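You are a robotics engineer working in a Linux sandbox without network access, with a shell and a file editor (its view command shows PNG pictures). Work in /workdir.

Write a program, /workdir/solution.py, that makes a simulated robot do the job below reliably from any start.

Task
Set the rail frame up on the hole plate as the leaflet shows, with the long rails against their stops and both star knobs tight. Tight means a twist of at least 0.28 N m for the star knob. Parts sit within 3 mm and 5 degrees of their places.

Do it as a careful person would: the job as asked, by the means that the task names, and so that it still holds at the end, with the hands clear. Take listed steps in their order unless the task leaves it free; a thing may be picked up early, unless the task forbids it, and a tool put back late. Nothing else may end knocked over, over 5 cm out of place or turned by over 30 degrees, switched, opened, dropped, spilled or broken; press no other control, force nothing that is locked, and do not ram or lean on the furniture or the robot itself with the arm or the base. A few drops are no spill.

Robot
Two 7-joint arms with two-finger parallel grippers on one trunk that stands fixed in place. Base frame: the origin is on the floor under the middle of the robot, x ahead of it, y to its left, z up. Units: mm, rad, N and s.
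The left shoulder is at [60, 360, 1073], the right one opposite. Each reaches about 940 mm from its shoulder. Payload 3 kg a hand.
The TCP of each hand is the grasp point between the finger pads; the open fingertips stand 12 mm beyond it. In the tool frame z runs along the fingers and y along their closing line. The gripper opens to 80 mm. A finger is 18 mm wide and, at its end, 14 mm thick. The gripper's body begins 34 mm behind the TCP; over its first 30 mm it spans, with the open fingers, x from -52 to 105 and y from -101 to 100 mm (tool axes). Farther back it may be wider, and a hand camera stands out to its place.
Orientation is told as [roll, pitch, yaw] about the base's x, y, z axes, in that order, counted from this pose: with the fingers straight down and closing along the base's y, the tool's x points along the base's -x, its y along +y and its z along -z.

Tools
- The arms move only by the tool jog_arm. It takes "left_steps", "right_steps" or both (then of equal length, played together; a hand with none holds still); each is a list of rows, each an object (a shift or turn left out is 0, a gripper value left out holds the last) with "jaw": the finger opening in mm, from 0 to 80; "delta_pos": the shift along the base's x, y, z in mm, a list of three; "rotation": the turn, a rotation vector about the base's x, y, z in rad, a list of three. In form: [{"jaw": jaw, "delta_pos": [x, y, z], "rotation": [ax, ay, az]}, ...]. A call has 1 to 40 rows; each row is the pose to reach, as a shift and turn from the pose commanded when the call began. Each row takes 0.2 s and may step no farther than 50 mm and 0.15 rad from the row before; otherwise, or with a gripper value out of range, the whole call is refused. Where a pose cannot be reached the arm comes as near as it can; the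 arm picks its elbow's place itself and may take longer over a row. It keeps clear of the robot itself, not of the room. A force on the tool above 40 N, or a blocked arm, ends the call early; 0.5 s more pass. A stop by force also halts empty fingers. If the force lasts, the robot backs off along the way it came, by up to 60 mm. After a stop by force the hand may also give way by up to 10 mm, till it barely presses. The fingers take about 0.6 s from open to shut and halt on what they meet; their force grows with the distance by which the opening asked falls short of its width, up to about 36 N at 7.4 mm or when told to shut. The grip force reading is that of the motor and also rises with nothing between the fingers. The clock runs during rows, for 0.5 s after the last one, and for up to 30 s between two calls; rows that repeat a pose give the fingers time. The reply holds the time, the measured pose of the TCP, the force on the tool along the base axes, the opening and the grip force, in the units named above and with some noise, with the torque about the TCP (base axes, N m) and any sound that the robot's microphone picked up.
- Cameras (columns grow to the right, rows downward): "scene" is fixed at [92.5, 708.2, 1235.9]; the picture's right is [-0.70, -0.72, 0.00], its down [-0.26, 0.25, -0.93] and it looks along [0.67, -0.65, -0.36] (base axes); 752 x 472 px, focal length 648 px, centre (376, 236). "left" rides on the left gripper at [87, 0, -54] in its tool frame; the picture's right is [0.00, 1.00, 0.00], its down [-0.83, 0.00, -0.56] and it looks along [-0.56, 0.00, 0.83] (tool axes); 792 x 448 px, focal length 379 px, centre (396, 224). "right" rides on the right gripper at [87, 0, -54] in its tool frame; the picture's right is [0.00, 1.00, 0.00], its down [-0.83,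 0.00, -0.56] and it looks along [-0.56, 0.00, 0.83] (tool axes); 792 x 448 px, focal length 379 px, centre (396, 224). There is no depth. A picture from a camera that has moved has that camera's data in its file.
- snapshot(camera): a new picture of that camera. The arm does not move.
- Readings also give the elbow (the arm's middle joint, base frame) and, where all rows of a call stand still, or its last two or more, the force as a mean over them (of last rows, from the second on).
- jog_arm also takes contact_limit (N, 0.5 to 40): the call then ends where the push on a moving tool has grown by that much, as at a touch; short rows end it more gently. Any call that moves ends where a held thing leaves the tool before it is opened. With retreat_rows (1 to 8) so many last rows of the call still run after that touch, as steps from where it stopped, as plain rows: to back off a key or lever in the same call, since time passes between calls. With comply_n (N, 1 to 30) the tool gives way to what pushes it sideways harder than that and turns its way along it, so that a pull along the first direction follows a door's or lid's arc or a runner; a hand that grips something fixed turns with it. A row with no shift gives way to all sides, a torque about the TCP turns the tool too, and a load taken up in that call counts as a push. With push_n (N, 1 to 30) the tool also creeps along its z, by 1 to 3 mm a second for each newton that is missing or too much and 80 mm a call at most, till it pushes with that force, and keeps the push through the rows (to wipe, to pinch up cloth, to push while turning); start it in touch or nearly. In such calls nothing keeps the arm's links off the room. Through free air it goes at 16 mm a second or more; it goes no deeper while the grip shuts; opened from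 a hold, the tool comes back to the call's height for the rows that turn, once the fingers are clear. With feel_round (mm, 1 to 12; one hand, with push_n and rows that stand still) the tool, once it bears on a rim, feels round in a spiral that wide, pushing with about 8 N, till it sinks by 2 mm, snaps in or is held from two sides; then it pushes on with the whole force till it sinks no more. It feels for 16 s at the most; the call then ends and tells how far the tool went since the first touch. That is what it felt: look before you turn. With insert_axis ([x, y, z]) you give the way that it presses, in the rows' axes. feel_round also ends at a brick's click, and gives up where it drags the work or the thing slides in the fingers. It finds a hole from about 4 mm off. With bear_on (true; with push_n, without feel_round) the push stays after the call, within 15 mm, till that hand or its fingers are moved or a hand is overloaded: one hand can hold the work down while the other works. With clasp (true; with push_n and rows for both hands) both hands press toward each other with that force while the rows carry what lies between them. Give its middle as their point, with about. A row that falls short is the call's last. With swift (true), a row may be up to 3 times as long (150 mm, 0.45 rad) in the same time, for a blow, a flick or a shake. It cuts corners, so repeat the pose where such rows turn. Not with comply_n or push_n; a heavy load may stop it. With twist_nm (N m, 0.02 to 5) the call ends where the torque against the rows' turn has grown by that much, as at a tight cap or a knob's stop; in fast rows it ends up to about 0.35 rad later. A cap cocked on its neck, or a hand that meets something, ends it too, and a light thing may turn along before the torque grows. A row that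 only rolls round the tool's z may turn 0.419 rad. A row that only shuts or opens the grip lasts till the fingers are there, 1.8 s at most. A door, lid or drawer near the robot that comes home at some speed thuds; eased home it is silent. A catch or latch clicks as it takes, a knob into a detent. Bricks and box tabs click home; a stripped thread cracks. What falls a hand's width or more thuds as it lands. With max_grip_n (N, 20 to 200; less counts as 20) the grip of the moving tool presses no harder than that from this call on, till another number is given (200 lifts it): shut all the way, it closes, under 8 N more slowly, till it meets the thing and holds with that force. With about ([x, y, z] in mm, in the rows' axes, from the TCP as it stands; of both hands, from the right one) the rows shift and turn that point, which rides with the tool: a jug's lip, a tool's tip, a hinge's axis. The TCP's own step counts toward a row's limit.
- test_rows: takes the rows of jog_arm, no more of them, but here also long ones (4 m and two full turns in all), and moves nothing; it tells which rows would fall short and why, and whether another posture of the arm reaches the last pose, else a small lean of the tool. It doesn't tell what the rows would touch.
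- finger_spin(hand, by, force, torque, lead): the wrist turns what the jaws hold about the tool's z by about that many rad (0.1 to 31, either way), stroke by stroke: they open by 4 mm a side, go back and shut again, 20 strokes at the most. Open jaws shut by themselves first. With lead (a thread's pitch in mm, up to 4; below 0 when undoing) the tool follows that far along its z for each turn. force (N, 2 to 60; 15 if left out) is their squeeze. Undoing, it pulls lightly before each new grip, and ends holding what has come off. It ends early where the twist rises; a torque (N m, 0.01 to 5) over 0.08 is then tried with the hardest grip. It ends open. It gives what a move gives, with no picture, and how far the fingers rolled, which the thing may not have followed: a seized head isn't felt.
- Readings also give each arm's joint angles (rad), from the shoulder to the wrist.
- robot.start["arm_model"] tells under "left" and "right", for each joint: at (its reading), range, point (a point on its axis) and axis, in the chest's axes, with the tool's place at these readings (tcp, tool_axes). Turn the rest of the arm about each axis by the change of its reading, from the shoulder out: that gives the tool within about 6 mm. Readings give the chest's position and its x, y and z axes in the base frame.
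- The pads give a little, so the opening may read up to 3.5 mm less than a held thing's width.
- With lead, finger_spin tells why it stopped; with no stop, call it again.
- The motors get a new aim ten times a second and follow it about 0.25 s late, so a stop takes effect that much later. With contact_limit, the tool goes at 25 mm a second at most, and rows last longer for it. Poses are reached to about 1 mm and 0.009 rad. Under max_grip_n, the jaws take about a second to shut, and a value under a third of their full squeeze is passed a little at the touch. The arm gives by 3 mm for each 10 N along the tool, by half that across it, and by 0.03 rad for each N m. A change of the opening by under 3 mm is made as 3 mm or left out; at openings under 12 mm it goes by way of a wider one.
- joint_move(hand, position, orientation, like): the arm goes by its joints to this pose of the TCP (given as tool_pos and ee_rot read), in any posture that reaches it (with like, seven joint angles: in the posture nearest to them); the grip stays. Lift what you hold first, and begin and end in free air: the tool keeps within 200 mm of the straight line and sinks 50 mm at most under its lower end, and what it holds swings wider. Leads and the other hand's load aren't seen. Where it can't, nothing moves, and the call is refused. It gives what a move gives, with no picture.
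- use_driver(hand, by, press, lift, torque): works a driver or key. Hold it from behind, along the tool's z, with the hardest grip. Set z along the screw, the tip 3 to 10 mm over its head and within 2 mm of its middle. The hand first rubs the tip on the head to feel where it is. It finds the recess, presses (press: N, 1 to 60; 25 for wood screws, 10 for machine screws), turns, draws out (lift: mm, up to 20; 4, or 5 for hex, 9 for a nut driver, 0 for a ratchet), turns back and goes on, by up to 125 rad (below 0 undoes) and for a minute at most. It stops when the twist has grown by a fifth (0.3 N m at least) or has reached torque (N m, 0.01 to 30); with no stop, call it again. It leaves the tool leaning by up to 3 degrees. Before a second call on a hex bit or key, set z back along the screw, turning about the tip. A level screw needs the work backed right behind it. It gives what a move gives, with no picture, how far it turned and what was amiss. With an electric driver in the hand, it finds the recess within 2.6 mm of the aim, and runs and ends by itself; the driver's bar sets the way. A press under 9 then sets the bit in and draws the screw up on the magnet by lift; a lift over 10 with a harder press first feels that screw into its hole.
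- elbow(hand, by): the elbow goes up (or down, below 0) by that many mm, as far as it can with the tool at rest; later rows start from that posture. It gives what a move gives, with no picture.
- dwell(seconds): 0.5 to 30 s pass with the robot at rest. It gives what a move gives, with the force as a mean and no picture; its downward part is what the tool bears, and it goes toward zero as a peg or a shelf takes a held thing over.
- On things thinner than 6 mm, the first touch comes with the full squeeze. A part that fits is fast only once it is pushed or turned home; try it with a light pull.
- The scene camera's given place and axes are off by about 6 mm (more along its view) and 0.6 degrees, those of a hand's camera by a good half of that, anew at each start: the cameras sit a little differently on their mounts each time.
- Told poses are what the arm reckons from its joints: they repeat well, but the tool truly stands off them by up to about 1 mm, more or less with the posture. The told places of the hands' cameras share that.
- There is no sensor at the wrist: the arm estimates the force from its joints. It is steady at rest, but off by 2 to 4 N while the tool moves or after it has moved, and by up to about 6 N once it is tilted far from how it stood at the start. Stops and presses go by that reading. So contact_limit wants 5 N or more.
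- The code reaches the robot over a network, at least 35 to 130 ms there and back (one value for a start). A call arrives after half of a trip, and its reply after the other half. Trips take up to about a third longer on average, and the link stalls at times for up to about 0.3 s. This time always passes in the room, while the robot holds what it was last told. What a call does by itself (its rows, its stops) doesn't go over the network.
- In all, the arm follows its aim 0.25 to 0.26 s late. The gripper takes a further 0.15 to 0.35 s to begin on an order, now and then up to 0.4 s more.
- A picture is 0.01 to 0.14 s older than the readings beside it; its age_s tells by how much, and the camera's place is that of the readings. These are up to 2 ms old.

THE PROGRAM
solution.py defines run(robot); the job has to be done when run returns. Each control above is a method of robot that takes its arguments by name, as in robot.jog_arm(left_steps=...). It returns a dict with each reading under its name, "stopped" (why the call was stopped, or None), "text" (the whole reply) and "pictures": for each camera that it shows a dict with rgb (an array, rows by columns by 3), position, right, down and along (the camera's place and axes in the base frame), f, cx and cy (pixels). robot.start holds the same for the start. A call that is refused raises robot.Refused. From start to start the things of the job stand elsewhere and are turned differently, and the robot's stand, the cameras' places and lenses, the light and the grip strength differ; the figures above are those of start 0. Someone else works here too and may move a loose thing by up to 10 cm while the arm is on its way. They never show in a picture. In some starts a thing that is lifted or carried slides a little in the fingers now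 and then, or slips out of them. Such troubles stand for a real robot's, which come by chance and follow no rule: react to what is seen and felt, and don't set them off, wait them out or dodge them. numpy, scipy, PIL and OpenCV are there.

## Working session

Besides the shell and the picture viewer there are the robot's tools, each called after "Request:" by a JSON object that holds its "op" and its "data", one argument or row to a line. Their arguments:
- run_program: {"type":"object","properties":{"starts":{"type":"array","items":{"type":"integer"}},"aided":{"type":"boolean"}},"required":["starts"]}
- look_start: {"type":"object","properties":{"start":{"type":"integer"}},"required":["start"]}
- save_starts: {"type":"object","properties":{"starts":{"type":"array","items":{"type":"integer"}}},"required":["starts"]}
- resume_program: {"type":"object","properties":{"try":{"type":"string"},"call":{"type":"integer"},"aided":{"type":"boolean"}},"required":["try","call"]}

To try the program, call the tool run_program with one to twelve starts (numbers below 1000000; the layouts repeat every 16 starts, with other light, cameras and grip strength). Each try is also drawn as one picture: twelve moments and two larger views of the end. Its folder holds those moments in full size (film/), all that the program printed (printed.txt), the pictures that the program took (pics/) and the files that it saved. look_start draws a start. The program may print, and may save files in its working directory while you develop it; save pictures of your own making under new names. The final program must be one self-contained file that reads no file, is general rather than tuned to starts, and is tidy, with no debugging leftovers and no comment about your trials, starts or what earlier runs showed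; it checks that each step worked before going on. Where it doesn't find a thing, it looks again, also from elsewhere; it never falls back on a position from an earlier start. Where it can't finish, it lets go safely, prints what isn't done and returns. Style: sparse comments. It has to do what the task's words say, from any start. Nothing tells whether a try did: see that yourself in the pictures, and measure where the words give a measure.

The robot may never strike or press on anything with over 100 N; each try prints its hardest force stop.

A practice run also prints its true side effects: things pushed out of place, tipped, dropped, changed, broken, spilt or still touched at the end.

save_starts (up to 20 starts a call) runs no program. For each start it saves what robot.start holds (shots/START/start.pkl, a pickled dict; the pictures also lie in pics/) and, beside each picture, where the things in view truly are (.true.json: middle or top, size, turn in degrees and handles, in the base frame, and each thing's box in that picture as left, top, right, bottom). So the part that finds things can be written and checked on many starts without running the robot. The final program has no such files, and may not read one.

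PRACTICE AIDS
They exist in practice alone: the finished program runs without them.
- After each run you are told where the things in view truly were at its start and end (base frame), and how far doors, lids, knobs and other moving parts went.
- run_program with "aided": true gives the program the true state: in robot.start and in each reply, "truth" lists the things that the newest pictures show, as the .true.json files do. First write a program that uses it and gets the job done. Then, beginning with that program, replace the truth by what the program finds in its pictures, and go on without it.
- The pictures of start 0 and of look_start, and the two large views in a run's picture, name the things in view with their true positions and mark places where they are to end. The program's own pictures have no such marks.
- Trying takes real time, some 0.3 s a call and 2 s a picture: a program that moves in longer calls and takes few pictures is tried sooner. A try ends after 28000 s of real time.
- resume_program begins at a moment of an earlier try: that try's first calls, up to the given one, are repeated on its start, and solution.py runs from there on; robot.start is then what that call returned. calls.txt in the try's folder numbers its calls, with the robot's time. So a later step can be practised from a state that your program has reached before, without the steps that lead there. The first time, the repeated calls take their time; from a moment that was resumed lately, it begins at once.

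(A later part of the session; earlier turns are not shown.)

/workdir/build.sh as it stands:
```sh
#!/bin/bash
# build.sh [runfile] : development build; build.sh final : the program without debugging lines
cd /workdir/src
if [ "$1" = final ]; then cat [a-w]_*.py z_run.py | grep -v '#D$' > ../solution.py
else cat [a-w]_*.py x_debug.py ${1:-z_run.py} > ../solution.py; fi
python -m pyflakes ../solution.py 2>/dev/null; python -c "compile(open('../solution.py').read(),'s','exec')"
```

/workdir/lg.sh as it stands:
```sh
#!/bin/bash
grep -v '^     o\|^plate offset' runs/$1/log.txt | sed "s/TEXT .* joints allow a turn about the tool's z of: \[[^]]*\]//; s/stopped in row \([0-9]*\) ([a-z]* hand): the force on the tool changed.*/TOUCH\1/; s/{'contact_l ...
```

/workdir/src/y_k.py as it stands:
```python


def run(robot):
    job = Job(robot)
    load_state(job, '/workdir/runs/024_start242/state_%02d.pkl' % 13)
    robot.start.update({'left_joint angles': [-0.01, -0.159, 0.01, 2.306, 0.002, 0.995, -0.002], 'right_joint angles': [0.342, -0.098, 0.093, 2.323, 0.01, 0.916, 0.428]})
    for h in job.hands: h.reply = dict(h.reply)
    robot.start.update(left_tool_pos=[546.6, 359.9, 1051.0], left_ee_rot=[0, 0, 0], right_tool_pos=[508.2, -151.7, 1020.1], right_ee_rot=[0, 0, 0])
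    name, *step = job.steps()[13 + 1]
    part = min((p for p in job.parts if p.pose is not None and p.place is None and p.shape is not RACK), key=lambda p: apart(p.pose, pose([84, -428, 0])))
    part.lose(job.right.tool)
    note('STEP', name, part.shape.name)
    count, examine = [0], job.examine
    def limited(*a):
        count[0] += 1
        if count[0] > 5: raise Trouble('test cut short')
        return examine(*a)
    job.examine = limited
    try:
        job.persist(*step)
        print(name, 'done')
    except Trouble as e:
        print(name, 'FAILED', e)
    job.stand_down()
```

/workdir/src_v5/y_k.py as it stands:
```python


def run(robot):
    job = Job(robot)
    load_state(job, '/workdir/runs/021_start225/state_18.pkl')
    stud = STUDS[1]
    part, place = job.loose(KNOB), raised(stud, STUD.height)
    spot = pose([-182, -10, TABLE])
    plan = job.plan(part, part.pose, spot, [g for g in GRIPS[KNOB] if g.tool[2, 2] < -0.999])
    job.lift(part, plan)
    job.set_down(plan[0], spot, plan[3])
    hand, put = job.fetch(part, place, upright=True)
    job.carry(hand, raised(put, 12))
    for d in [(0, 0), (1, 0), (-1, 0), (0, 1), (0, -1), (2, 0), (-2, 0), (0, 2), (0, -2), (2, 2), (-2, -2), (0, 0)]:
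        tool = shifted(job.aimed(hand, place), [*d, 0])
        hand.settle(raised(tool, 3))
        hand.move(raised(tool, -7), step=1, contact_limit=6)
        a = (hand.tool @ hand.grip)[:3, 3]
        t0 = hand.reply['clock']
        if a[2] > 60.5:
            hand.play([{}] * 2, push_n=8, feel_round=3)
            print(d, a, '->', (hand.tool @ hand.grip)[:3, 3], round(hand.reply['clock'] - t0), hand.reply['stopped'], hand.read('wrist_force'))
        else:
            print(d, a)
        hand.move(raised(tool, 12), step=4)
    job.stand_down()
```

Request:
{"op": "resume_program", "data": {
  "try": "024_start242",
  "call": 522,
  "aided": true
}}

```text
start 242: the program ran to its end; ended at 1257 s after 47 calls; force stops 0; side effects: none; picture: runs/032_start242/film.png
truly, at the start (base frame, mm): stop pin middle [710.0, 299.0, 775.0], turned -80.0 degrees; stop pin middle [718.0, 249.0, 775.0], turned -80.0 degrees; stop pin middle [759.0, 307.0, 775.0], turned -80.0 degrees; stop pin middle [767.0, 258.0, 775.0], turned -80.0 degrees; stop pin middle [808.0, 315.0, 775.0], turned -80.0 degrees; stop pin middle [817.0, 266.0, 775.0], turned -80.0 degrees; earth post middle [866.0, 274.0, 778.0], turned -80.0 degrees; long frame rail middle [592.0, 179.0, 755.0], turned -94.0 degrees; short frame rail middle [700.0, -264.0, 755.0], turned 8.0 degrees; clamp bar middle [863.0, -393.0, 756.0], turned 2.0 degrees; thrust washer middle [728.0, -398.0, 754.0], turned -88.0 degrees; long frame rail middle [610.0, -197.0, 755.0], turned -89.0 degrees; short frame rail middle [820.0, -331.0, 755.0], turned 1.0 degrees; clamp bar middle [865.0, -448.0, 756.0], turned 2.0 degrees; thrust washer middle [730.0, -453.0, 754.0], turned -88.0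 degrees; star knob middle [743.0, 390.0, 757.0], turned -88.0 degrees
truly, at the end (base frame, mm): stop pin middle [680.0, -145.0, 777.0], turned -108.0 degrees; stop pin middle [680.0, 105.0, 777.0], turned -89.0 degrees; stop pin middle [730.0, 155.0, 777.0], turned -81.0 degrees; stop pin middle [880.0, -145.0, 777.0], turned -124.0 degrees; earth post middle [780.0, -196.0, 780.0], turned -130.0 degrees; long frame rail middle [712.0, -19.0, 783.0], turned -90.0 degrees; short frame rail middle [780.0, 54.0, 783.0], turned 1.0 degrees; clamp bar middle [781.0, 55.0, 804.0], turned 0.0 degrees; thrust washer middle [728.0, -398.0, 754.0], turned -88.0 degrees; long frame rail middle [848.0, -19.0, 783.0], turned 90.0 degrees; short frame rail middle [779.0, -96.0, 783.0], turned -180.0 degrees; clamp bar middle [780.0, -95.0, 804.0], turned 180.0 degrees; thrust washer middle [730.0, -453.0, 754.0], turned -88.0 degrees; star knob middle [743.0, 390.0, 757.0], turned -88.0 degrees; star knob middle [856.0, 406.0, 757.0], turned -55.0 degrees
right clamp bar done
```

```bash
cd /workdir && ./lg.sh 032_start242 | head -70; ./mkres.sh 024_start244 9 right -168 -162
```

```text
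STEP right clamp bar clamp bar
 1157.1 r jog 3 [ 22.37 -168.7 135.03] F [1.9, 0.6, 0.5] jaw 32.9 0.1 
 1158.7 r jog 5 [ -8.23 -167.82 189.83] F [1.9, 1.0, -2.9] jaw 80.0 0.1 
refind washer [ -51.89 -377.73 -17.89] [ 0.68 -0.47 -0. ] 0.46 True
refind washer [ -50.2 -433.01 -17.99] [ 0.58 -0.46 0.01] 0.48 True
 1163.4 r jog 3 [ 7.29 -224.54 134.85] F [1.0, 2.9, -0.3] jaw 80.0 0.1 
 1165.1 r jog 5 [ 6.58 -104.84 135.19] F [1.5, -0.5, -1.1] jaw 80.0 0.1 
examine clamp bar [ 35.6 -170.99 40.65] -> [ 41.62 -171.96 23.26] axis [ 0.16 0.99 -0.03] [(0.46), (0.34)] [True, True, True] False True
 1168.6 r jog 5 [ -3.21 -223.77 135.57] F [-0.1, 1.0, -0.9] jaw 80.0 0.2 
 1170.3 r jog 5 [ -3.98 -101.49 134.66] F [1.2, 0.8, -0.6] jaw 80.0 0.1 
examine clamp bar [ 25.25 -168.64 13.78] -> [ 31.58 -170.23 26.06] axis [ 0.16 0.99 -0.03] [(0.72)] [True, True, True] False True
 1173.6 r jog 8 [ -26.17 -154.75 84.65] F [1.8, -1.8, -0.7] jaw 23.0 0.0 
refind clamp bar [ 31.87 -170.26 26.11] [ 0.29 -0.03 0.05] 0.96 True
 1175.5 r jog 4 c14 [ -26.25 -154.1 63.89] F [3.9, -0.9, -0.1] jaw 23.0 0.2 
 1177.2 r jog 6 c9.0 [ -25.65 -154.6 42.59] F [2.7, -0.6, 1.7] jaw 23.0 0.1 
 1178.6 r jog 2 [ -25.85 -154.2 42.79] F [3.0, -0.4, 1.1] jaw 12.0 25.1 
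 1180.2 r jog 5 [ -25.85 -154.9 69.79] F [1.8, 0.6, -2.6] jaw 12.0 25.0 
grip clamp bar [ 0.02 -0.09 -0.1 ] [-0.15 -1.57 1.72] 0.99 1.02
meeting [-130.49 2.02 189.29] [ 0.24 0.08 -0.97] [-70.79 16.93 176.28] [-0.34 -0.94 -0.01] ((547.7955801684633), (2.641002827661595)) ((663.947150907277), (0.00
 1184.7 r jog 17 [-129.82 2.43 189.1 ] F [1.3, -0.4, -4.7] jaw 12.0 24.6 
 1192.1 l jog 34 [-25.95 139.3 176.21] F [2.8, 3.5, 3.7] jaw 35.9 0.0 
 1193.9 l jog 6 [-59.94 45.99 176.41] F [2.7, 3.9, 1.8] jaw 35.9 0.1 
 1196.3 l jog 8 c9.0 [-69.94 17.33 175.51] F [2.9, 4.0, 4.0] jaw 35.9 0.1 
 1197.7 l jog 2 [-69.74 17.43 175.81] F [3.7, 3.4, 4.8] jaw 24.8 24.8 
 1199.0 r jog 2 [-129.92 2.83 189.3 ] F [0.7, 1.2, 0.2] jaw 23.0 0.0 
 1200.6 r jog 5 [-137.43 -0.06 218.2 ] F [2.6, 0.3, -2.9] jaw 23.0 0.1 
 1202.2 r jog 5 [-161.05 -8.1 314.8 ] F [1.3, 2.1, -0.6] jaw 23.0 0.1 
 1210.8 r jog 40 [-292.27 -430.68 267.4 ] F [2.6, -0.7, -1.7] jaw 23.0 0.2 
 1212.8 r jog 7 [-310.02 -489.94 259.9 ] F [3.1, 0.7, 1.3] jaw 23.0 0.1 
 1214.6 l jog 40 [-69.22 13.83 157.61] F [2.8, 2.6, 3.4] jaw 24.8 25.0 
 
 1216.5 l jog 38 [-75.44 18.91 157.71] F [1.9, 2.7, 3.6] jaw 24.8 25.6 
 
 1219.5 l jog 37 [-220.78 89.82 149.91] F [3.0, 2.1, 3.4] jaw 24.8 24.7 
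 
 1222.1 l jog 6 [-230.08 89.19 260.21] F [2.1, 1.2, -0.9] jaw 24.8 25.0 
 1227.5 l joi 0 {'position': [546.6, 359.9, 1051.0], 'orientation': [0, 0, 0], 'like': [-0.01, -0.159, 0.01, 2.306, 0.002, 0.995, -0.002]} [-234.27 380.18 284.0
 TEXT 
 1234.6 l jog 32 [ -0.92 -74.84 92.11] F [-1.4, -1.7, -3.2] jaw 24.8 24.7 
grip clamp bar [-1.35 0.32 -1.48] [ 0.49 -7.81 -1.34] 0.8 0.87
 1236.2 l jog 2 c14 [ -0.37 -74.61 85.63] F [-1.1, -1.4, -3.1] jaw 24.8 24.7 
 1237.2 l jog 2 c14 [ -0.37 -74.71 85.33] F [-1.8, -1.9, -2.8] jaw 24.8 24.8 
 1238.2 l jog 2 c14 [ -2.17 -74.41 86.33] F [0.3, -1.4, -2.9] jaw 24.8 25.5 
 1240.4 l jog 7 c9.0 [ -0.27 -75.21 75.73] F [-0.6, -1.5, -2.2] jaw 24.8 24.7 
 1242.8 l jog 9 c9.0 [ -1.47 -73.71 48.33] F [-1.0, -1.8, -1.2] jaw 24.8 25.1 
 1244.1 l jog 2 [ -1.47 -73.71 48.33] F [-2.1, -1.6, 0.9] jaw 35.9 0.1 
 1245.7 l jog 5 [ -0.87 -73.91 90.23] F [0.3, -1.0, 0.1] jaw 35.9 0.0 
sits clamp bar [-0.49 0.54 -0.78] -4 0.72
 1254.5 l jog 40 [-260.23 398.1 239.06] F [0.9, 0.5, -1.4] jaw 35.9 0.1 
 1256.9 l jog 9 [-310.54 489.63 259.96] F [-0.7, -1.0, -0.6] jaw 35.9 0.1 
```

Request:
{"op": "resume_program", "data": {
  "try": "024_start244",
  "call": 340,
  "aided": true
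}}

```text
start 244: the program ran to its end; ended at 747 s after 28 calls; force stops 0; side effects: none; picture: runs/033_start244/film.png
truly, at the start (base frame, mm): stop pin middle [780.0, 313.0, 775.0], turned -112.0 degrees; stop pin middle [761.0, 267.0, 775.0], turned -112.0 degrees; stop pin middle [826.0, 294.0, 775.0], turned -112.0 degrees; stop pin middle [808.0, 248.0, 775.0], turned -112.0 degrees; stop pin middle [873.0, 275.0, 775.0], turned -112.0 degrees; stop pin middle [854.0, 229.0, 775.0], turned -112.0 degrees; earth post middle [900.0, 210.0, 778.0], turned -112.0 degrees; long frame rail middle [591.0, 196.0, 755.0], turned -83.0 degrees; short frame rail middle [700.0, -248.0, 755.0], turned 0.0 degrees; clamp bar middle [834.0, -421.0, 756.0], turned -26.0 degrees; thrust washer middle [713.0, -361.0, 754.0], turned -116.0 degrees; long frame rail middle [611.0, -183.0, 755.0], turned -90.0 degrees; short frame rail middle [843.0, -259.0, 755.0], turned 23.0 degrees; clamp bar middle [810.0, -470.0, 756.0], turned -26.0 degrees; thrust washer middle [689.0, -410.0, 754.0], turned -116.0 degrees; star knob middle [681.0, 343.0, 757.0], turned -112.0 degrees
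truly, at the end (base frame, mm): stop pin middle [680.0, -146.0, 777.0], turned 157.0 degrees; stop pin middle [880.0, 104.0, 777.0], turned -142.0 degrees; stop pin middle [830.0, 155.0, 777.0], turned -121.0 degrees; stop pin middle [680.0, 105.0, 777.0], turned -142.0 degrees; stop pin middle [880.0, -145.0, 777.0], turned -158.0 degrees; stop pin middle [730.0, 154.0, 777.0], turned -131.0 degrees; earth post middle [780.0, -195.0, 780.0], turned -146.0 degrees; long frame rail middle [591.0, 196.0, 755.0], turned -83.0 degrees; short frame rail middle [781.0, 54.0, 783.0], turned 0.0 degrees; clamp bar middle [834.0, -421.0, 756.0], turned -26.0 degrees; thrust washer middle [713.0, -361.0, 754.0], turned -116.0 degrees; long frame rail middle [828.0, -206.0, 797.0], turned -80.0 degrees; short frame rail middle [780.0, -96.0, 783.0], turned 0.0 degrees; clamp bar middle [810.0, -470.0, 756.0], turned -26.0 degrees; thrust washer middle [689.0, -410.0, 754.0], turned -116.0 degrees; star knob middle [681.0, 343.0, 757.0], turned -112.0 degrees
far long rail FAILED test cut short
```

```bash
cd /workdir && ./lg.sh 033_start244 220 | head -90
```

```text
STEP far long rail long rail
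 657.6 r jog 2 [ 33.11 -154.9 134.99] F [1.2, -0.3, -1.2] jaw 47.8 0.1 
 666.3 r jog 40 [ 4.21 -154.31 188.69] F [0.1, -0.4, -0.6] jaw 79.7 0.0 
 667.5 r jog 3 [ 2.81 -154.41 190.49] F [0.6, -0.2, -0.3] jaw 79.7 0.0 
refind clamp bar [ 54.52 -400.06 -18.05] [0.24 0.06 0.01] 0.91 True
refind washer [ -90.89 -389.65 -18.02] [0.5 0.5 0.02] 0.7 True
 687.5 r jog 6 [ -0.04 -305.62 134.73] F [-0.3, -0.4, 0.7] jaw 79.7 0.1 
 689.4 r jog 5 [ -0.27 -184.86 134.87] F [0.7, -0.9, -0.8] jaw 79.7 0.1 
examine long rail [ 15.17 -248.34 51.22] -> [ 14.92 -253.84 42.27] axis [ 0.98 0.19 -0.1 ] [(0.54), (0.3)] [True, False, True] True True
 693.4 r jog 6 [ 2.93 -324.05 135.44] F [-1.0, 0.5, 0.0] jaw 79.7 0.0 
 695.1 r jog 5 [ 3.67 -203.04 134.58] F [0.3, -0.5, 0.4] jaw 79.7 0.1 
examine long rail [ 18.56 -266.42 49.26] -> [ 14.63 -254.59 37.38] axis [ 0.98 0.19 -0.11] [(0.53), (0.28)] [True, False, True] True True
 699.2 r jog 5 [ -0.75 -306.26 135.44] F [1.1, 0.5, -0.9] jaw 79.7 0.1 
 701.1 r jog 5 [ 0.14 -184.68 134.91] F [0.0, -0.6, -0.9] jaw 79.7 0.1 
examine long rail [ 15.01 -248.25 49.99] -> [ 13.92 -247.37 44.5 ] axis [ 0.98 0.19 -0.11] [(0.55), (0.29)] [True, False, True] True True
 704.8 r jog 3 [ 39.51 -150.19 189.42] F [0.5, 0.5, -1.1] jaw 79.7 0.1 
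refind clamp bar [ 54.41 -400.37 -18.07] [-0.11 -0.31 -0.02] 0.97 True
 724.6 r jog 5 [ 89.72 -79.84 135.22] F [1.3, -1.1, -0.9] jaw 79.7 0.1 
 726.4 r jog 5 [ 75.7 32.47 135.5 ] F [0.0, -1.3, -0.9] jaw 79.7 0.0 
examine long rail [197.9 -21.61 0.78] -> [181.54 -27.72 13.69] axis [ 0.98 -0.15 0.15] [(0.32), (0.37)] [False, False, False] True True
 731.7 r jog 5 [ 89.83 -85.24 134.69] F [-0.4, -0.5, 0.0] jaw 79.7 0.0 
 733.5 r jog 5 [ 77.87 29.55 135.17] F [0.9, -1.4, -0.7] jaw 79.7 0.1 
examine long rail [192.46 -24.56 30.64] -> [180.42 -52.3 40.23] axis [ 0.89 -0.08 -0.46] [(0.34), (0.37)] [False, False, False] False True
 744.8 r jog 40 [-248.3 -407.09 239.6 ] F [2.2, 0.5, 0.8] jaw 79.7 0.0 
 747.2 r jog 9 [-309.3 -490.49 260. ] F [0.7, 0.9, 0.2] jaw 79.7 0.0 
```

View /workdir/runs/033_start244/film.png

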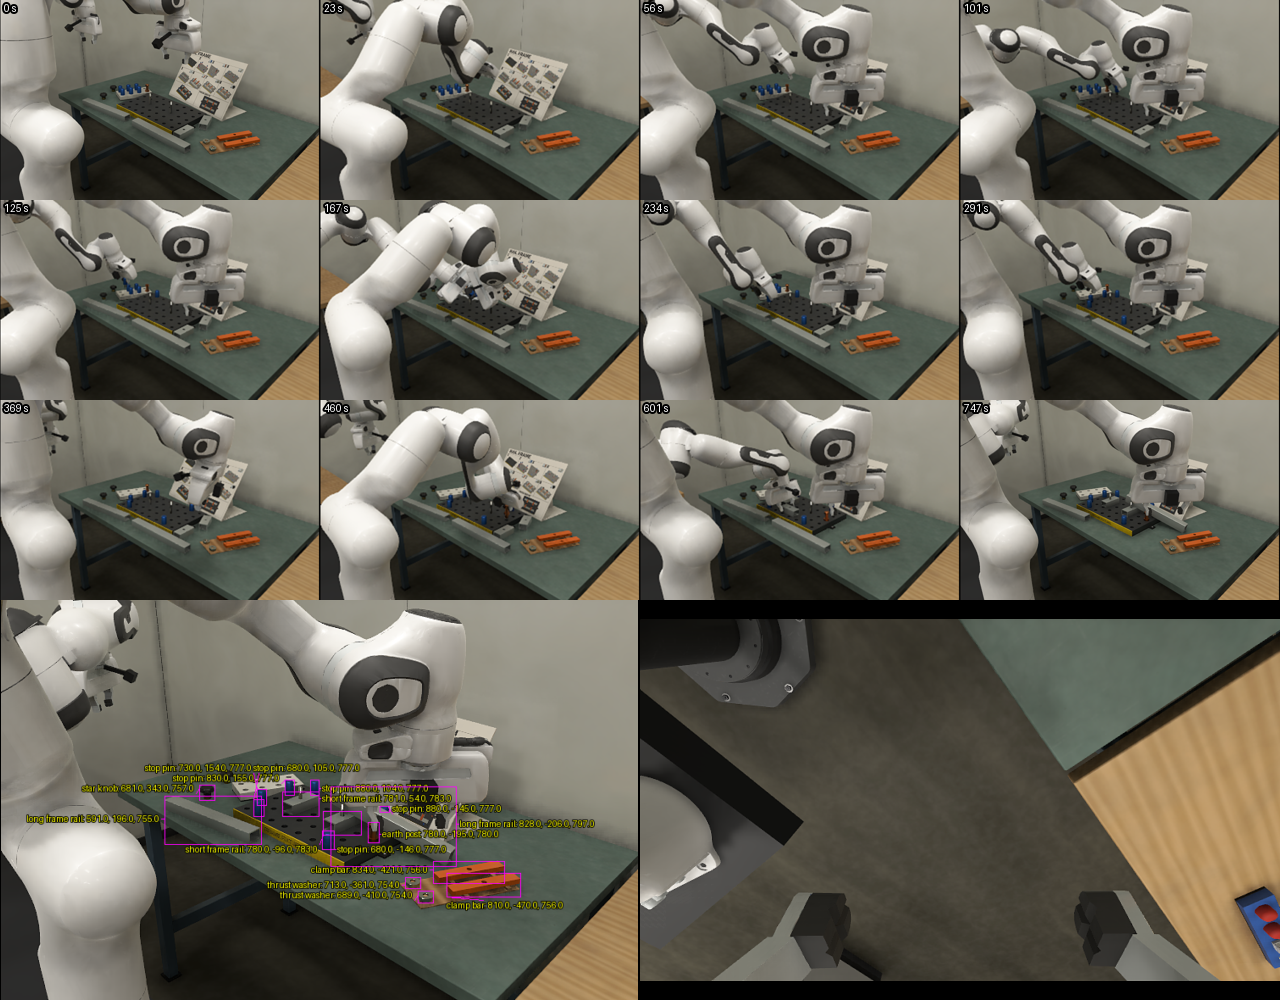

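```bash
cd /workdir && ./lg.sh 024_start244 200 | awk '/STEP far long rail/{f=1} f' | grep -v "^ [0-9]" | head -50; grep -n "" runs/024_start244/calls.txt | sed -n '336,362p' | cut -c1-100
```

```text
STEP far long rail 626
refind long rail [-167.97 -162.41 -27.57] [ 0.77 -0. 0.08] 0.94 True
DROP long rail [ 32.95 -154.98 115.19]
 TRUTH long frame rail [-189. 216. -13.] -83.0 tilt 0
 TRUTH short frame rail [ 1. 74. 15.] 0.0 tilt 0
 TRUTH long frame rail [ 48. -186. 29.] -80.0 tilt 88
 TRUTH short frame rail [ 0. -76. 15.] 0.0 tilt 0
SETBACK DROP long rail
refind clamp bar [ 54.09 -400.19 -18.02] [-0.19 -0.08 0.04] 0.91 True
refind washer [ -91.39 -389.82 -18.02] [0. 0.34 0.02] 0.69 True
examine long rail [ 14.55 -248.28 49.86] -> [ 16.51 -263.98 40.53] axis [ 0.97 0.19 -0.12] [(0.48), (0.24)] [True, False, True] True True
examine long rail [ 34.75 -203.65 22.21] -> [ 33.11 -201.13 30.56] axis [ 0.98 0.19 -0.09] [(0.67)] [True, True, True] False True
refind long rail [ 30.86 -187.08 30.49] [-2.25 14.06 -0.06] 0.83 True
refind long rail [ 30.85 -184.83 30.49] [-0.01 2.24 -0.01] 0.85 True
grip long rail [-0.21 -0. -0.57] [ 0.19 -8.96 -2.36] 0.61 0.88
refind long rail [-166.29 -129.99 -8.02] [ 0.71 0.01 -0.02] 0.74 True
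refind long rail [-166.61 -130. -8.07] [-0.32 -0. -0.05] 0.77 True
grip long rail [0. 0.19 0.41] [ -0.17 -47.33 -4.62] 0.81 0.89
meeting [ -6.54 -16.98 126.66] [ 0.14 0.72 -0.68] [-68.66 18.94 115.58] [ 0.14 -0.72 -0.68] ((624.9817258774249), (-0.17892038870441918)) ((581.068720584982), (3.351919224092859))
FAILED there is no room to set the long rail down
STATE 10 789.6
STEP near long rail 788
nudge long rail [17.67 41.39 -0. ] [-0.13 -0.32 -0.94]
refind long rail [-189.29 216.87 -28.02] [0. 0. 0.] 0.0 False
refind star knob [-99.23 362.84 -28.11] [ 0.13 -0.53 -0.07] 0.64 True
examine long rail [-189.2 216.26 -27.79] -> [-189.05 216.21 -27.67] axis [0. 0. 1.] [(0.89)] [True, True, True] False True
nudge long rail [17.64 41.4 -0. ] [-0.13 -0.32 -0.94]
refind long rail [-189.05 216.21 -27.67] [0. 0. 0.] 0.0 False
refind star knob [-99.31 362.98 -28.23] [-0.08 0.14 -0.12] 0.56 True
examine long rail [-189.25 216.36 -27.67] -> [-189. 216.37 -27.47] axis [ 0. -0. 1.] [(0.85)] [True, True, True] False True
nudge long rail [17.64 41.4 -0. ] [-0.13 -0.32 -0.94]
refind long rail [-189. 216.37 -27.47] [0. 0. 0.] 0.0 False
refind star knob [-98.9 362.92 -28.31] [ 0.41 -0.06 -0.07] 0.64 True
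examine long rail [-188.9 216.2 -27.69] -> [-188.95 216.52 -27.89] axis [ 0. -0. 1.] [(0.87)] [True, True, True] False True
nudge long rail [17.63 41.4 -0. ] [-0.13 -0.32 -0.94]
refind long rail [-188.95 216.52 -27.89] [0. 0. 0.] 0.0 False
refind star knob [-99.1 362.93 -28.42] [-0.21 0.01 -0.11] 0.56 True
examine long rail [-189.14 216.33 -27.8 ] -> [-188.9 216.33 -27.67] axis [0. 0. 1.] [(0.84)] [True, True, True] False True
examine long rail [-189.14 216.33 -27.82] -> [-189.03 216.39 -27.69] axis [0. 0. 1.] [(0.81)] [True, True, True] False True
examine long rail [-189.48 154.35 43.2 ] -> [-188.98 216.39 -27.79] axis [ 0. -0. 1.] [(0.52), (0.78)] [True, True, True] False True
refind star knob [-99.16 363.31 -28.48] [-0.06 0.37 -0.06] 0.61 True
examine long rail [-188.65 171.44 44.26] -> [-188.82 216.63 -27.75] axis [-0. 0. 1.] [(0.54), (0.85)] [True, True, True] False True
examine long rail [-190.03 182.47 43.8 ] -> [-188.82 216.1 -27.5 ] axis [-0. 0. 1.] [(0.56), (0.8)] [True, True, True] False True
examine long rail [-192.18 200.22 43.82] -> [-188.85 216.34 -27.55] axis [-0. 0. 1.] [(0.55), (0.79)] [True, True, True] False True
refind star knob [-98.56 363.24 -28.61] [ 0.61 -0.07 -0.13] 0.71 True
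examine long rail [-200.2 235.79 46.99] -> [-202.18 235.52 52.14] axis [ 0.98 0.12 -0.18] [(0.47), (0.28)] [True, False, True] False False
examine long rail [-200.2 235.79 47. ] -> [-201.96 235.63 53.44] axis [ 0.98 0.12 -0.17] [(0.48), (0.25)] [True, False, True] False False
examine long rail [-240.56 216.17 -6.72] -> [-241.49 213.65 -13.72] axis [ 0.98 0.12 -0.17] [(0.73)] [True, True, True] True True
refind star knob [-99.09 363.29 -28.66] [-0.54 0.05 -0.05] 0.57 True
refind star knob [ 14.56 425.25 -28.27] [-0.11 0.14 -0.11] 0.54 True
336:336 647.5 s jog_arm
337:337 649.1 s jog_arm
338:338 652.6 s jog_arm
339:339 654.0 s jog_arm
340:340 656.6 s dwell
341:341 656.7 s snapshot
342:342 657.8 s jog_arm
343:343 666.5 s jog_arm
344:344 667.7 s jog_arm
345:345 667.8 s snapshot
346:346 682.4 s jog_arm
347:347 682.6 s snapshot
348:348 684.2 s jog_arm
349:349 684.3 s snapshot
350:350 686.7 s jog_arm
351:351 686.9 s snapshot
352:352 688.5 s jog_arm
353:353 688.6 s snapshot
354:354 693.8 s jog_arm
355:355 693.9 s snapshot
356:356 695.4 s jog_arm
357:357 696.8 s jog_arm
358:358 696.9 s snapshot
359:359 698.6 s jog_arm
360:360 700.4 s jog_arm
361:361 701.6 s jog_arm
362:362 703.3 s jog_arm
```

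```bash
cd /workdir && cat src/e_fit.py
```

```text
# ---------------------------------------------------------------- finding parts

def resting(slide=20.0, rise=0.6, tip=1e-4):
    """How far a part that lies on something may be from a guess: three shifts, three turns."""
    return np.array([slide, slide, rise, tip, tip, 0.3])


def convincing(shape, score):
    """A long rail's sides match anywhere along it, so it needs a score that its ends must share in."""
    return score > (0.58 if shape is LONG_RAIL else 0.42 if isinstance(shape, Block) else 0.35)


def seen_edges(picture, shape, T, covers=()):
    """A part's visible edge points, with their normals in the picture, pixels to a mm and sides."""
    rows = shape.outline(apply(inverse(T), picture.eye))
    points = apply(T, rows[:, :3])
    step = picture.project(points + rows[:, 3:6] @ T[:3, :3].T) - picture.project(points)
    scale = picture.f / np.maximum((points - picture.eye) @ picture.camera[:3, 2], 1)
    keep = picture.shows(points) & (np.linalg.norm(step, axis=1) > 0.2 * scale)
    if shape in PEGS and T[2, 3] < -17 and lean(T) < 0.3:
        keep &= rows[:, 2] >= 20
    for cover in covers:
        back = inverse(cover.pose)
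        keep &= ~cover.shape.hides(apply(back, points), apply(back, picture.eye))
    return points[keep], unit(step[keep]) @ [[0, 1], [-1, 0]], scale[keep], rows[keep, 6]


def nearest_edges(picture, uv, normals, reach):
    """For each point, the offset in pixels to the likeliest edge within reach, and its clearness."""
    def strength(tensor, offsets):
        values = sample(tensor, uv[:, None] + normals[:, None] * offsets[..., None])
        return edge_strength(values, normals[:, :1], normals[:, 1:])

    shares = np.linspace(-1, 1, 41)
    profile = strength(picture.tensor, reach[:, None] * shares)
    inner = profile[:, 1:-1]
    clear = picture.clearness(inner) * ((inner >= profile[:, :-2]) & (inner > profile[:, 2:]))
    best = (clear * np.sqrt(inner) * np.exp(-1.2 * shares[1:-1] ** 2)).argmax(1)
    offset = shares[best + 1] * reach
    for _ in range(2):
        fan = offset[:, None] + np.linspace(-1.5, 1.5, 7)
        mass = strength(picture.linear, fan) ** 3 + 1e-9
        offset = (fan * mass).sum(1) / mass.sum(1)
    return offset, clear[np.arange(len(uv)), best]


def fit(pictures, shape, guess, spread, frame=None, reach=4.0, covers=(), rounds=6):
    """Fits a part's outline; returns its pose and how well the pictures bear it out, from 0 to 1.

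    `spread` says how freely it may shift along and turn about the axes of `frame`.
    """
    frame = pose(guess[:3, 3]) if frame is None else frame
    x, T = np.zeros(6), guess
    for span in np.geomspace(reach, 0.8, 6)[::6 // rounds]:
        found = []
        for picture in pictures:
            points, normals, scale, sides = seen_edges(picture, shape, T, covers)
            if len(points) < 12:
                continue
            uv, width = picture.project(points), np.maximum(span * scale, 2.5)
            push = np.stack([10 * ((picture.project(points + 0.1 * axis) - uv) * normals).sum(1)
                             for axis in frame[:3, :3].T], 1)
            slope = np.c_[push, np.cross(apply(inverse(frame), points), push)]
            found.append((slope, *nearest_edges(picture, uv, normals, width), width, sides))
        if not found:
            return guess, 0.0
        slope, offset, clear, width, sides = map(np.concatenate, zip(*found))
        step = np.zeros(6)
        for soft in (1.0, 0.5, 0.3, 0.25, 0.25):
            weight = 0.3 * clear / (1 + ((offset - slope @ step) / (soft * width)) ** 2) ** 2
            normal = slope.T @ (slope * weight[:, None]) + np.diag(spread ** -2.0)
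            step = np.linalg.solve(normal, slope.T @ (weight * offset) - x / spread ** 2)
        x = x + step
        T = moved_in(frame, pose(x[:3], turn(*x[3:])), guess)
    support = clear * np.exp(-((offset - slope @ step) / (0.5 * width)) ** 2)
    weakest = min([support[sides == k].mean() for k in range(5) if (sides == k).sum() > 7] + [support.mean()])
    return T, 0.6 * support.mean() + 0.4 * weakest


def locate(pictures, shape, guess, spread, covers=()):
    """Like `fit`, but also tries a knob's lobes at other angles and a long rail farther along itself."""
    guesses = [spun(guess, k * shape.period / 4) for k in range(4)] if shape is KNOB else [guess]
    fits = [fit(pictures, shape, T, spread, covers=covers) for T in guesses]
    if shape is LONG_RAIL and 0.25 < fits[0][1] < 0.65:
        fits += [fit(pictures, shape, fits[0][0] @ pose([along, 0, 0]), spread, covers=covers)
                 for along in range(-57, 58, 6)]
    T, score = max(fits, key=lambda found: found[1])
    twist = heading(inverse(guess) @ T)
    return spun(T, wrap(twist, shape.period) - twist if shape.period else 0), score


def rolled(shape, T, angle):
    return moved_in(T @ pose(shape.height / 2 * UP), pose(R=turn(x=angle)), T)


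def rolled_over(shape, T):
    """A block laid on its side if it is upright, else set upright."""
    return rolled(shape, T, QUARTER if lean(T) < 0.8 else np.arctan2(-T[2, 1], T[2, 2]))


def triangulate(pictures, shape, guess, covers):
    """A stray part's pose from several pictures; the first gave the guess, at an unsure height and lean."""
    sight = (pictures[0].eye - guess[:3, 3]) / (pictures[0].eye[2] - guess[2, 3])
    middle, free = pose(apply(guess, shape.height / 2 * UP)), resting(6.0, 4.0, 0.15)
    steep = min(0.3, 30 / shape.length)
    guesses = [shifted(guess, rise * sight) for rise in (0, 6, -6, 12, -12, 19)]
    guesses += [moved_in(middle, pose(rise * sight, turn(steep * np.cos(a), steep * np.sin(a))), guess)
                for rise in (-3, 7) for a in np.arange(6) * np.pi / 3]
    guesses += [rolled(shape, guess, roll) for roll in (-0.4, 0.4, -0.75, 0.75)]
    T = max((fit(pictures, shape, T, free, covers=covers) for T in guesses), key=lambda found: found[1])[0]
    T, score = locate(pictures, shape, T, free, covers)
    if lean(T) < 0.12:
        level, merit = locate(pictures, shape, pose(T[:3, 3], turn(z=heading(T))), resting(3.0, 3.0), covers)
        if merit > score - 0.04:
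            return level, merit
    return T, score


def colour_patches(picture, shape, others):
    """The middles, in pixels, of the patches that have the colour of a part's core, outside the other things."""
    warmth = picture.tone[..., 1] - picture.tone[..., 2]
    mask = ((warmth < -0.5 if shape is PIN else warmth > 0.6) * picture.unhidden).astype(np.uint8)
    for cloud in others:
        corners = np.rint(picture.project(cloud[picture.shows(cloud, border=-60)])).astype(np.int32)
        if len(corners):
            cv2.fillConvexPoly(mask, cv2.convexHull(corners), 0)
    for operation in (cv2.MORPH_CLOSE, cv2.MORPH_OPEN):
        mask = cv2.morphologyEx(mask, operation, np.ones((7, 7), np.uint8))
    *_, boxes, middles = cv2.connectedComponentsWithStats(mask)
    area = boxes[:, cv2.CC_STAT_AREA] * (picture.eye[2] / picture.f) ** 2
    return middles[(area > 90) & (area < 2500)]


def tumbled(pictures, shape, guess, others, covers):
    """A turned part's pose, whichever way it points, from the patch of colour that it shows near a guess."""
    patches = [colour_patches(picture, shape, others) for picture in pictures]
    if not all(map(len, patches)):
        return guess, 0.0
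    offsets = np.linalg.norm(patches[0] - pictures[0].project(apply(guess, shape.core * UP)), axis=1)
    if offsets.min() > 70:
        return guess, 0.0
    sight = np.vstack([pictures[0].on_level(patches[0][[offsets.argmin()]], z) for z in range(-22, 80, 2)])
    misses = sum(np.linalg.norm(picture.project(sight)[:, None] - middles, axis=2).min(1)
                 for picture, middles in zip(pictures, patches))
    core, free = pose(sight[misses.argmin()]), resting(6.0, 6.0, 0.2)
    guesses = [core @ pose(R=turn(z=2.4 * n) @ turn(y=np.arccos(z))) @ pose(-shape.core * UP)
               for n, z in enumerate(np.linspace(-1, 1, 170))]
    rough = sorted((fit(pictures[1:], shape, T, free, reach=6.0, rounds=3) for T in guesses), key=lambda f: -f[1])
    return max((locate(pictures, shape, T, free, covers) for T, _ in rough[:8]), key=lambda found: found[1])


def on_edge(pictures, shape, guess):
    """The pose of a washer that stands on its edge, on the table or the plate, near a guess."""
    seen = pictures[0].project(apply(guess, [shape.height / 2 * UP]))
    middles = [pictures[0].on_level(seen, level + shape.width / 2)[0] for level in (TABLE, 0)]
    guesses = [pose(middle, turn(z=yaw) @ turn(y=QUARTER)) @ pose((aside - shape.height / 2) * UP)
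               for middle in middles for yaw in np.arange(0, np.pi, 0.35) for aside in (0, -6, 6)]
    return max((fit(pictures, shape, T, resting(8.0, 1.0), reach=5.0) for T in guesses), key=lambda found: found[1])


def held_at(picture, shape, expected):
    """A held part's pose in the tool frame; it may have slid down or swung between the pads."""
    guess, across = picture.tool @ expected, picture.tool[:3, 1]
    frame = pose(picture.tool[:3, 3], turn(z=np.arctan2(-across[0], across[1])))
    firm, slack = np.array([[0.8, 0.5, 0.8, 0.008, 0.012, 0.008], [0.8, 0.5, 3.0, 0.008, 0.05, 0.008]])
    T, score = fit([picture], shape, guess, firm, frame, reach=2.5)
    first = score  #D
    score += 0.03
    for drop, swing in itertools.product((0, 3, 6, 10, -3), (0, -0.08, 0.08, -0.17, 0.17, -0.28, 0.28)):
        other = moved_in(frame, pose(-drop * UP, turn(y=swing)), guess)
        for reach in (3.0, 1.5):
            other, merit = fit([picture], shape, other, slack, frame, reach)
            if merit < score - 0.15:
                break
        merit -= 0.003 * abs(drop) + 0.1 * abs(swing)
        if merit > score:
            T, score = other, merit
    change = inverse(frame) @ T @ inverse(guess) @ frame  #D
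    note('grip', shape.name, change[:3, 3], 1000 * rotvec(change[:3, :3]), round(first, 2), round(score, 2))  #D
    overlay(picture, shape, T, 'grip')  #D
    return inverse(picture.tool) @ T


def coloured_right(picture, shape, T):
    points = apply(T, shape.skin)
    points = points[picture.shows(points)]
    if len(points) < 0.25 * len(shape.skin):
        return False
    light, red, blue = sample(picture.tone, picture.project(points)).T
    warmth, tones = red - blue, np.percentile(picture.tone[::4, ::4, 0], [50, 85])
    if shape.colour is None:
        return True
    if shape.colour == 'blue':
        return np.mean(warmth < -0.5) > 0.3
    if shape.colour == 'orange':
        return np.mean(warmth > 0.55) > 0.25
    if shape.colour == 'black':
        return np.mean((light < tones[1] - 0.1) & (warmth > -0.55) | (warmth > 0.55)) > 0.65
    return np.mean((np.abs(warmth) < 0.55) & ((light > tones[0] - 0.2) | (shape.colour == 'grey'))) > 0.65


def top_view(picture, level, cell):
    """Edge clearness in twelve directions on a level, as maps over x and y, and their corner."""
    corners = picture.on_level(np.array([[0, 0], [1, 0], [0, 1], [1, 1]]) * picture.size, level)[:, :2]
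    low = np.maximum(corners.min(0), picture.eye[:2] - 420)
    high = np.minimum(corners.max(0), picture.eye[:2] + 420)
    xs, ys = (np.arange(a, b, cell) for a, b in zip(low, high))
    uv = picture.project(lattice(xs, ys, level)).reshape(len(xs), len(ys), 2)
    by_x, by_y = np.gradient(uv, axis=0), np.gradient(uv, axis=1)
    tensor = sample(cv2.GaussianBlur(picture.tensor, (0, 0), 0.8), uv)
    inside = ((uv > 2) & (uv < picture.size - 3)).all(-1) & (sample(picture.unhidden, uv) > 0.5)
    maps = []
    for angle in np.arange(12) * np.pi / 12:
        along = unit(np.cos(angle) * by_x + np.sin(angle) * by_y).astype(np.float32)
        strength = edge_strength(tensor, along[..., 1], -along[..., 0])
        maps.append(np.where(inside, picture.clearness(0.5 * strength), 0.2))
    return np.array(maps, np.float32), low


def top_matches(picture, shape, rest, count=14):
    """Poses, like `rest` but shifted and turned on its level, at which a part's top matches best."""
    cell = 1.5 if shape.length > 50 else 1.0
    rows = shape.outline(apply(inverse(rest), 2000 * UP))
    rows = np.c_[apply(rest, rows[:, :3]), rows[:, 3:6] @ rest[:3, :3].T]
    rows = rows[rows[:, 2] > rows[:, 2].max() - 5.5]
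    rows = rows[::max(1, len(rows) // 60)]
    maps, low = top_view(picture, rows[:, 2].mean(), cell)
    extent = np.linalg.norm(rows[:, :2], axis=1).max()
    pad = int(extent / cell) + 2
    nx, ny = maps.shape[1:]
    maps = np.pad(maps, ((0, 0), (pad, pad), (pad, pad)), constant_values=0.2)
    best, best_yaw = np.zeros((2, nx, ny), np.float32)
    for yaw in np.arange(0, shape.period + 1e-6, 1.5 * cell / extent):
        places = np.rint(rows[:, :3] @ turn(z=yaw).T / cell).astype(int) + pad
        bins = np.rint((np.arctan2(rows[:, 4], rows[:, 3]) + yaw) * 12 / np.pi).astype(int) % 12
        total = np.zeros((nx, ny), np.float32)
        for (i, j, _), k in zip(places, bins):
            total += maps[k, i:i + nx, j:j + ny]
        best_yaw[total > best] = yaw
        best = np.maximum(best, total)
    peaks = np.argwhere((best == cv2.dilate(best, np.ones((13, 13), np.uint8))) & (best > 0.3 * len(rows)))
    peaks = peaks[np.argsort(-best[tuple(peaks.T)])[:count]]
    return [pose([*(low + cell * at), 0], turn(z=best_yaw[tuple(at)])) @ rest for at in peaks]


def in_view(picture, shape, T):
    return picture.shows(apply(T, shape.cloud)).mean()


def sightings(picture, shape, rests, spread):
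    """The parts of one kind that a picture shows, as (pose, score), the surest first."""
    guesses = [T for rest in rests for T in top_matches(picture, shape, rest)]
    fits = [locate([picture], shape, T, spread) for T in guesses if in_view(picture, shape, T) > 0.7]
    return sorted(((T, score) for T, score in fits if score > 0.3 and coloured_right(picture, shape, T)),
                  key=lambda found: -found[1])


def find_leaflet(picture):
    """The pose of the leaflet's leaning board, from where its white foot meets the table."""
    xs, ys = np.arange(120, 300, 2.0), np.arange(-420, 420, 2.0)
    points = lattice(xs, ys, TABLE)
    light = np.where(picture.shows(points), sample(picture.tone, picture.project(points))[:, 0], np.nan)
    light = light.reshape(len(xs), len(ys))
    rise = (light[4:] - light[:-4] > 0.2) & (light[4:] > np.nanpercentile(light, 92) - 0.6)
    foot = np.c_[xs[rise.argmax(0) + 3], ys][rise.any(0)]
    best = foot[:0]
    for skew in np.arange(-0.4, 0.4, 0.01):
        across = foot @ [1, -skew]
        on_line = np.abs(across[:, None] - across) < 3
        if len(foot) and on_line.sum(1).max() > len(best):
            best = foot[on_line[on_line.sum(1).argmax()]]
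    if len(best) < 110:
        return None
    skew, offset = np.polyfit(best[:, 1], best[:, 0], 1)
    y = np.percentile(best[:, 1], [3, 97]).mean()
    board = pose([offset + skew * y, y, TABLE], turn(z=-np.arctan(skew) - QUARTER) @ turn(x=1.066))
    return board @ pose([0, LEAFLET.width / 2, -LEAFLET.height])
```

```bash
cd /workdir && ./lg.sh 024_start244 130 | awk '/STEP far long rail/{f=1} f' | sed -n '28,60p'; grep -n "" runs/024_start244/calls.txt | sed -n '362,392p' | cut -c1-100 | tr '\n' ';'
```

```text
examine long rail [ 34.75 -203.65 22.21] -> [ 33.11 -201.13 30.56] axis [ 0.98 0.19 -0.09] [(0.67)] [True, True, True] False True
 693.8 r jog 19 [ 44.18 -168.8 89.78] F [1.4, 0.6, 0.3] jaw 40.8 0.0 
refind long rail [ 30.86 -187.08 30.49] [-2.25 14.06 -0.06] 0.83 True
 695.4 r jog 3 [ 39.58 -169.03 135.56] F [0.9, -0.2, 0.8] jaw 40.8 0.0 
 696.8 r jog 4 [ 46.09 -183.33 81.96] F [0.7, -1.5, 0.5] jaw 40.8 0.1 
refind long rail [ 30.85 -184.83 30.49] [-0.01 2.24 -0.01] 0.85 True
 698.6 r jog 4 c14 [ 46.84 -180.71 61.38] F [0.2, 0.3, 0.9] jaw 40.8 0.1 
 700.4 r jog 6 c9.0 [ 46.54 -180.41 40.38] F [0.6, -0.2, 0.6] jaw 40.8 0.2 
 701.6 r jog 2 [ 46.74 -180.81 41.58] F [-1.7, -1.2, 2.3] jaw 30.3 36.1 
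 703.3 r jog 5 [ 46.44 -180.51 67.98] F [0.6, 0.1, -3.8] jaw 29.9 36.2 
 711.1 r jog 35 [-181.86 -134.03 28.08] F [0.4, -0.3, -2.9] jaw 29.9 35.7 
grip long rail [-0.21 -0. -0.57] [ 0.19 -8.96 -2.36] 0.61 0.88
 713.7 r jog 8 c7 [-182. -134.12 5.3 ] F [-0.1, -1.3, -1.9] jaw 29.9 35.8 
 715.1 r jog 2 [-182. -133.82 5.1 ] F [0.2, -1.1, -0.4] jaw 41.0 0.1 
 716.7 r jog 5 [-182.1 -134.32 47.4 ] F [1.3, 0.1, -1.6] jaw 41.0 0.1 
refind long rail [-166.29 -129.99 -8.02] [ 0.71 0.01 -0.02] 0.74 True
 718.1 r jog 3 [-181.77 -133.97 134.63] F [0.0, 0.6, -2.1] jaw 41.0 0.1 
 725.3 r jog 33 [-182.68 -58.17 42.03] F [1.9, -0.7, 0.8] jaw 41.0 0.0 
refind long rail [-166.61 -130. -8.07] [-0.32 -0. -0.05] 0.77 True
 727.2 r jog 4 c14 [-181.65 -58.38 19.69] F [1.0, -0.7, 1.9] jaw 41.0 0.1 
 728.8 r jog 5 c9.0 [-182.45 -59.08 0.19] F [1.4, -0.3, 1.3] jaw 41.0 0.0 
 730.2 r jog 2 [-182.45 -59.18 0.19] F [1.3, -0.4, 1.3] jaw 29.9 36.4 
 731.8 r jog 5 [-182.55 -58.78 26.89] F [0.2, -1.1, -2.8] jaw 29.9 35.7 
grip long rail [0. 0.19 0.41] [ -0.17 -47.33 -4.62] 0.81 0.89
meeting [ -6.54 -16.98 126.66] [ 0.14 0.72 -0.68] [-68.66 18.94 115.58] [ 0.14 -0.72 -0.68] ((624.9817258774249), (-0.178920388704
 738.5 r jog 27 [ -6.65 -16.86 125.98] F [-0.2, -2.3, -4.9] jaw 29.9 36.7 
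 747.2 l jog 40 [-142.76 209.33 217.06] F [-0.6, -2.6, -1.9] jaw 50.7 0.1 
 751.0 l jog 15 [-85.64 114.07 202.46] F [-3.2, -1.1, -2.1] jaw 50.7 0.0 
 753.0 l jog 7 [-73.07 40.49 134.56] F [-1.3, -0.6, -1.2] jaw 50.7 0.1 
 755.2 l jog 7 c9.0 [-68.66 18.85 114.64] F [-2.1, -0.1, -1.4] jaw 50.7 0.1 
 756.9 l jog 2 [-68.56 18.75 114.94] F [-3.5, -1.2, -2.1] jaw 40.0 36.4 
 758.1 r jog 2 [ -6.65 -17.16 126.88] F [1.0, -1.1, -1.9] jaw 41.0 0.0 
 759.7 r jog 5 [-10.85 -38.86 146.58] F [0.7, -0.1, -0.9] jaw 41.0 0.2 
362:362 703.3 s jog_arm;363:363 711.1 s jog_arm;364:364 711.2 s snapshot;365:365 713.7 s jog_arm;366:366 715.1 s jog_arm;367:367 716.7 s jog_arm;368:368 716.8 s snapshot;369:369 718.1 s jog_arm;370:370 725.3 s jog_arm;371:371 725.4 s snapshot;372:372 727.2 s jog_arm;373:373 728.8 s jog_arm;374:374 730.2 s jog_arm;375:375 731.8 s jog_arm;376:376 731.9 s snapshot;377:377 738.5 s jog_arm;378:378 747.2 s jog_arm;379:379 751.0 s jog_arm;380:380 753.0 s jog_arm;381:381 753.1 s snapshot;382:382 755.2 s jog_arm;383:383 756.9 s jog_arm;384:384 758.1 s jog_arm;385:385 759.7 s jog_arm;386:386 761.3 s jog_arm;387:387 767.1 s jog_arm;388:388 770.6 s jog_arm;389:389 771.9 s jog_arm;390:390 773.3 s jog_arm;391:391 774.5 s jog_arm;392:392 776.1 s jog_arm;
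```

```bash
cd /workdir && ./mkres.sh 024_start244 9 right -168 -162 8
```

```text
(no output)
```

Request:
{"op": "resume_program", "data": {
  "try": "024_start244",
  "call": 367,
  "aided": true
}}

```text
start 244: the program ran to its end; ended at 875 s after 54 calls; force stops 1, the hardest at 42 N; side effects: none; picture: runs/034_start244/film.png
truly, at the start (base frame, mm): stop pin middle [780.0, 313.0, 775.0], turned -112.0 degrees; stop pin middle [761.0, 267.0, 775.0], turned -112.0 degrees; stop pin middle [826.0, 294.0, 775.0], turned -112.0 degrees; stop pin middle [808.0, 248.0, 775.0], turned -112.0 degrees; stop pin middle [873.0, 275.0, 775.0], turned -112.0 degrees; stop pin middle [854.0, 229.0, 775.0], turned -112.0 degrees; earth post middle [900.0, 210.0, 778.0], turned -112.0 degrees; long frame rail middle [591.0, 196.0, 755.0], turned -83.0 degrees; short frame rail middle [700.0, -248.0, 755.0], turned 0.0 degrees; clamp bar middle [834.0, -421.0, 756.0], turned -26.0 degrees; thrust washer middle [713.0, -361.0, 754.0], turned -116.0 degrees; long frame rail middle [611.0, -183.0, 755.0], turned -90.0 degrees; short frame rail middle [843.0, -259.0, 755.0], turned 23.0 degrees; clamp bar middle [810.0, -470.0, 756.0], turned -26.0 degrees; thrust washer middle [689.0, -410.0, 754.0], turned -116.0 degrees; star knob middle [681.0, 343.0, 757.0], turned -112.0 degrees
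truly, at the end (base frame, mm): stop pin middle [680.0, -146.0, 777.0], turned 157.0 degrees; stop pin middle [880.0, 104.0, 777.0], turned -142.0 degrees; stop pin middle [830.0, 155.0, 777.0], turned -121.0 degrees; stop pin middle [680.0, 105.0, 777.0], turned -142.0 degrees; stop pin middle [880.0, -145.0, 777.0], turned -158.0 degrees; stop pin middle [730.0, 154.0, 777.0], turned -131.0 degrees; earth post middle [780.0, -195.0, 780.0], turned -146.0 degrees; long frame rail middle [591.0, 196.0, 755.0], turned -83.0 degrees; short frame rail middle [781.0, 54.0, 783.0], turned 0.0 degrees; clamp bar middle [834.0, -421.0, 756.0], turned -26.0 degrees; thrust washer middle [713.0, -361.0, 754.0], turned -116.0 degrees; long frame rail middle [598.0, -147.0, 760.0], turned 90.0 degrees; short frame rail middle [781.0, -96.0, 783.0], turned 0.0 degrees; clamp bar middle [810.0, -470.0, 756.0], turned -26.0 degrees; thrust washer middle [689.0, -410.0, 754.0], turned -116.0 degrees; star knob middle [681.0, 343.0, 757.0], turned -112.0 degrees
far long rail FAILED test cut short
```

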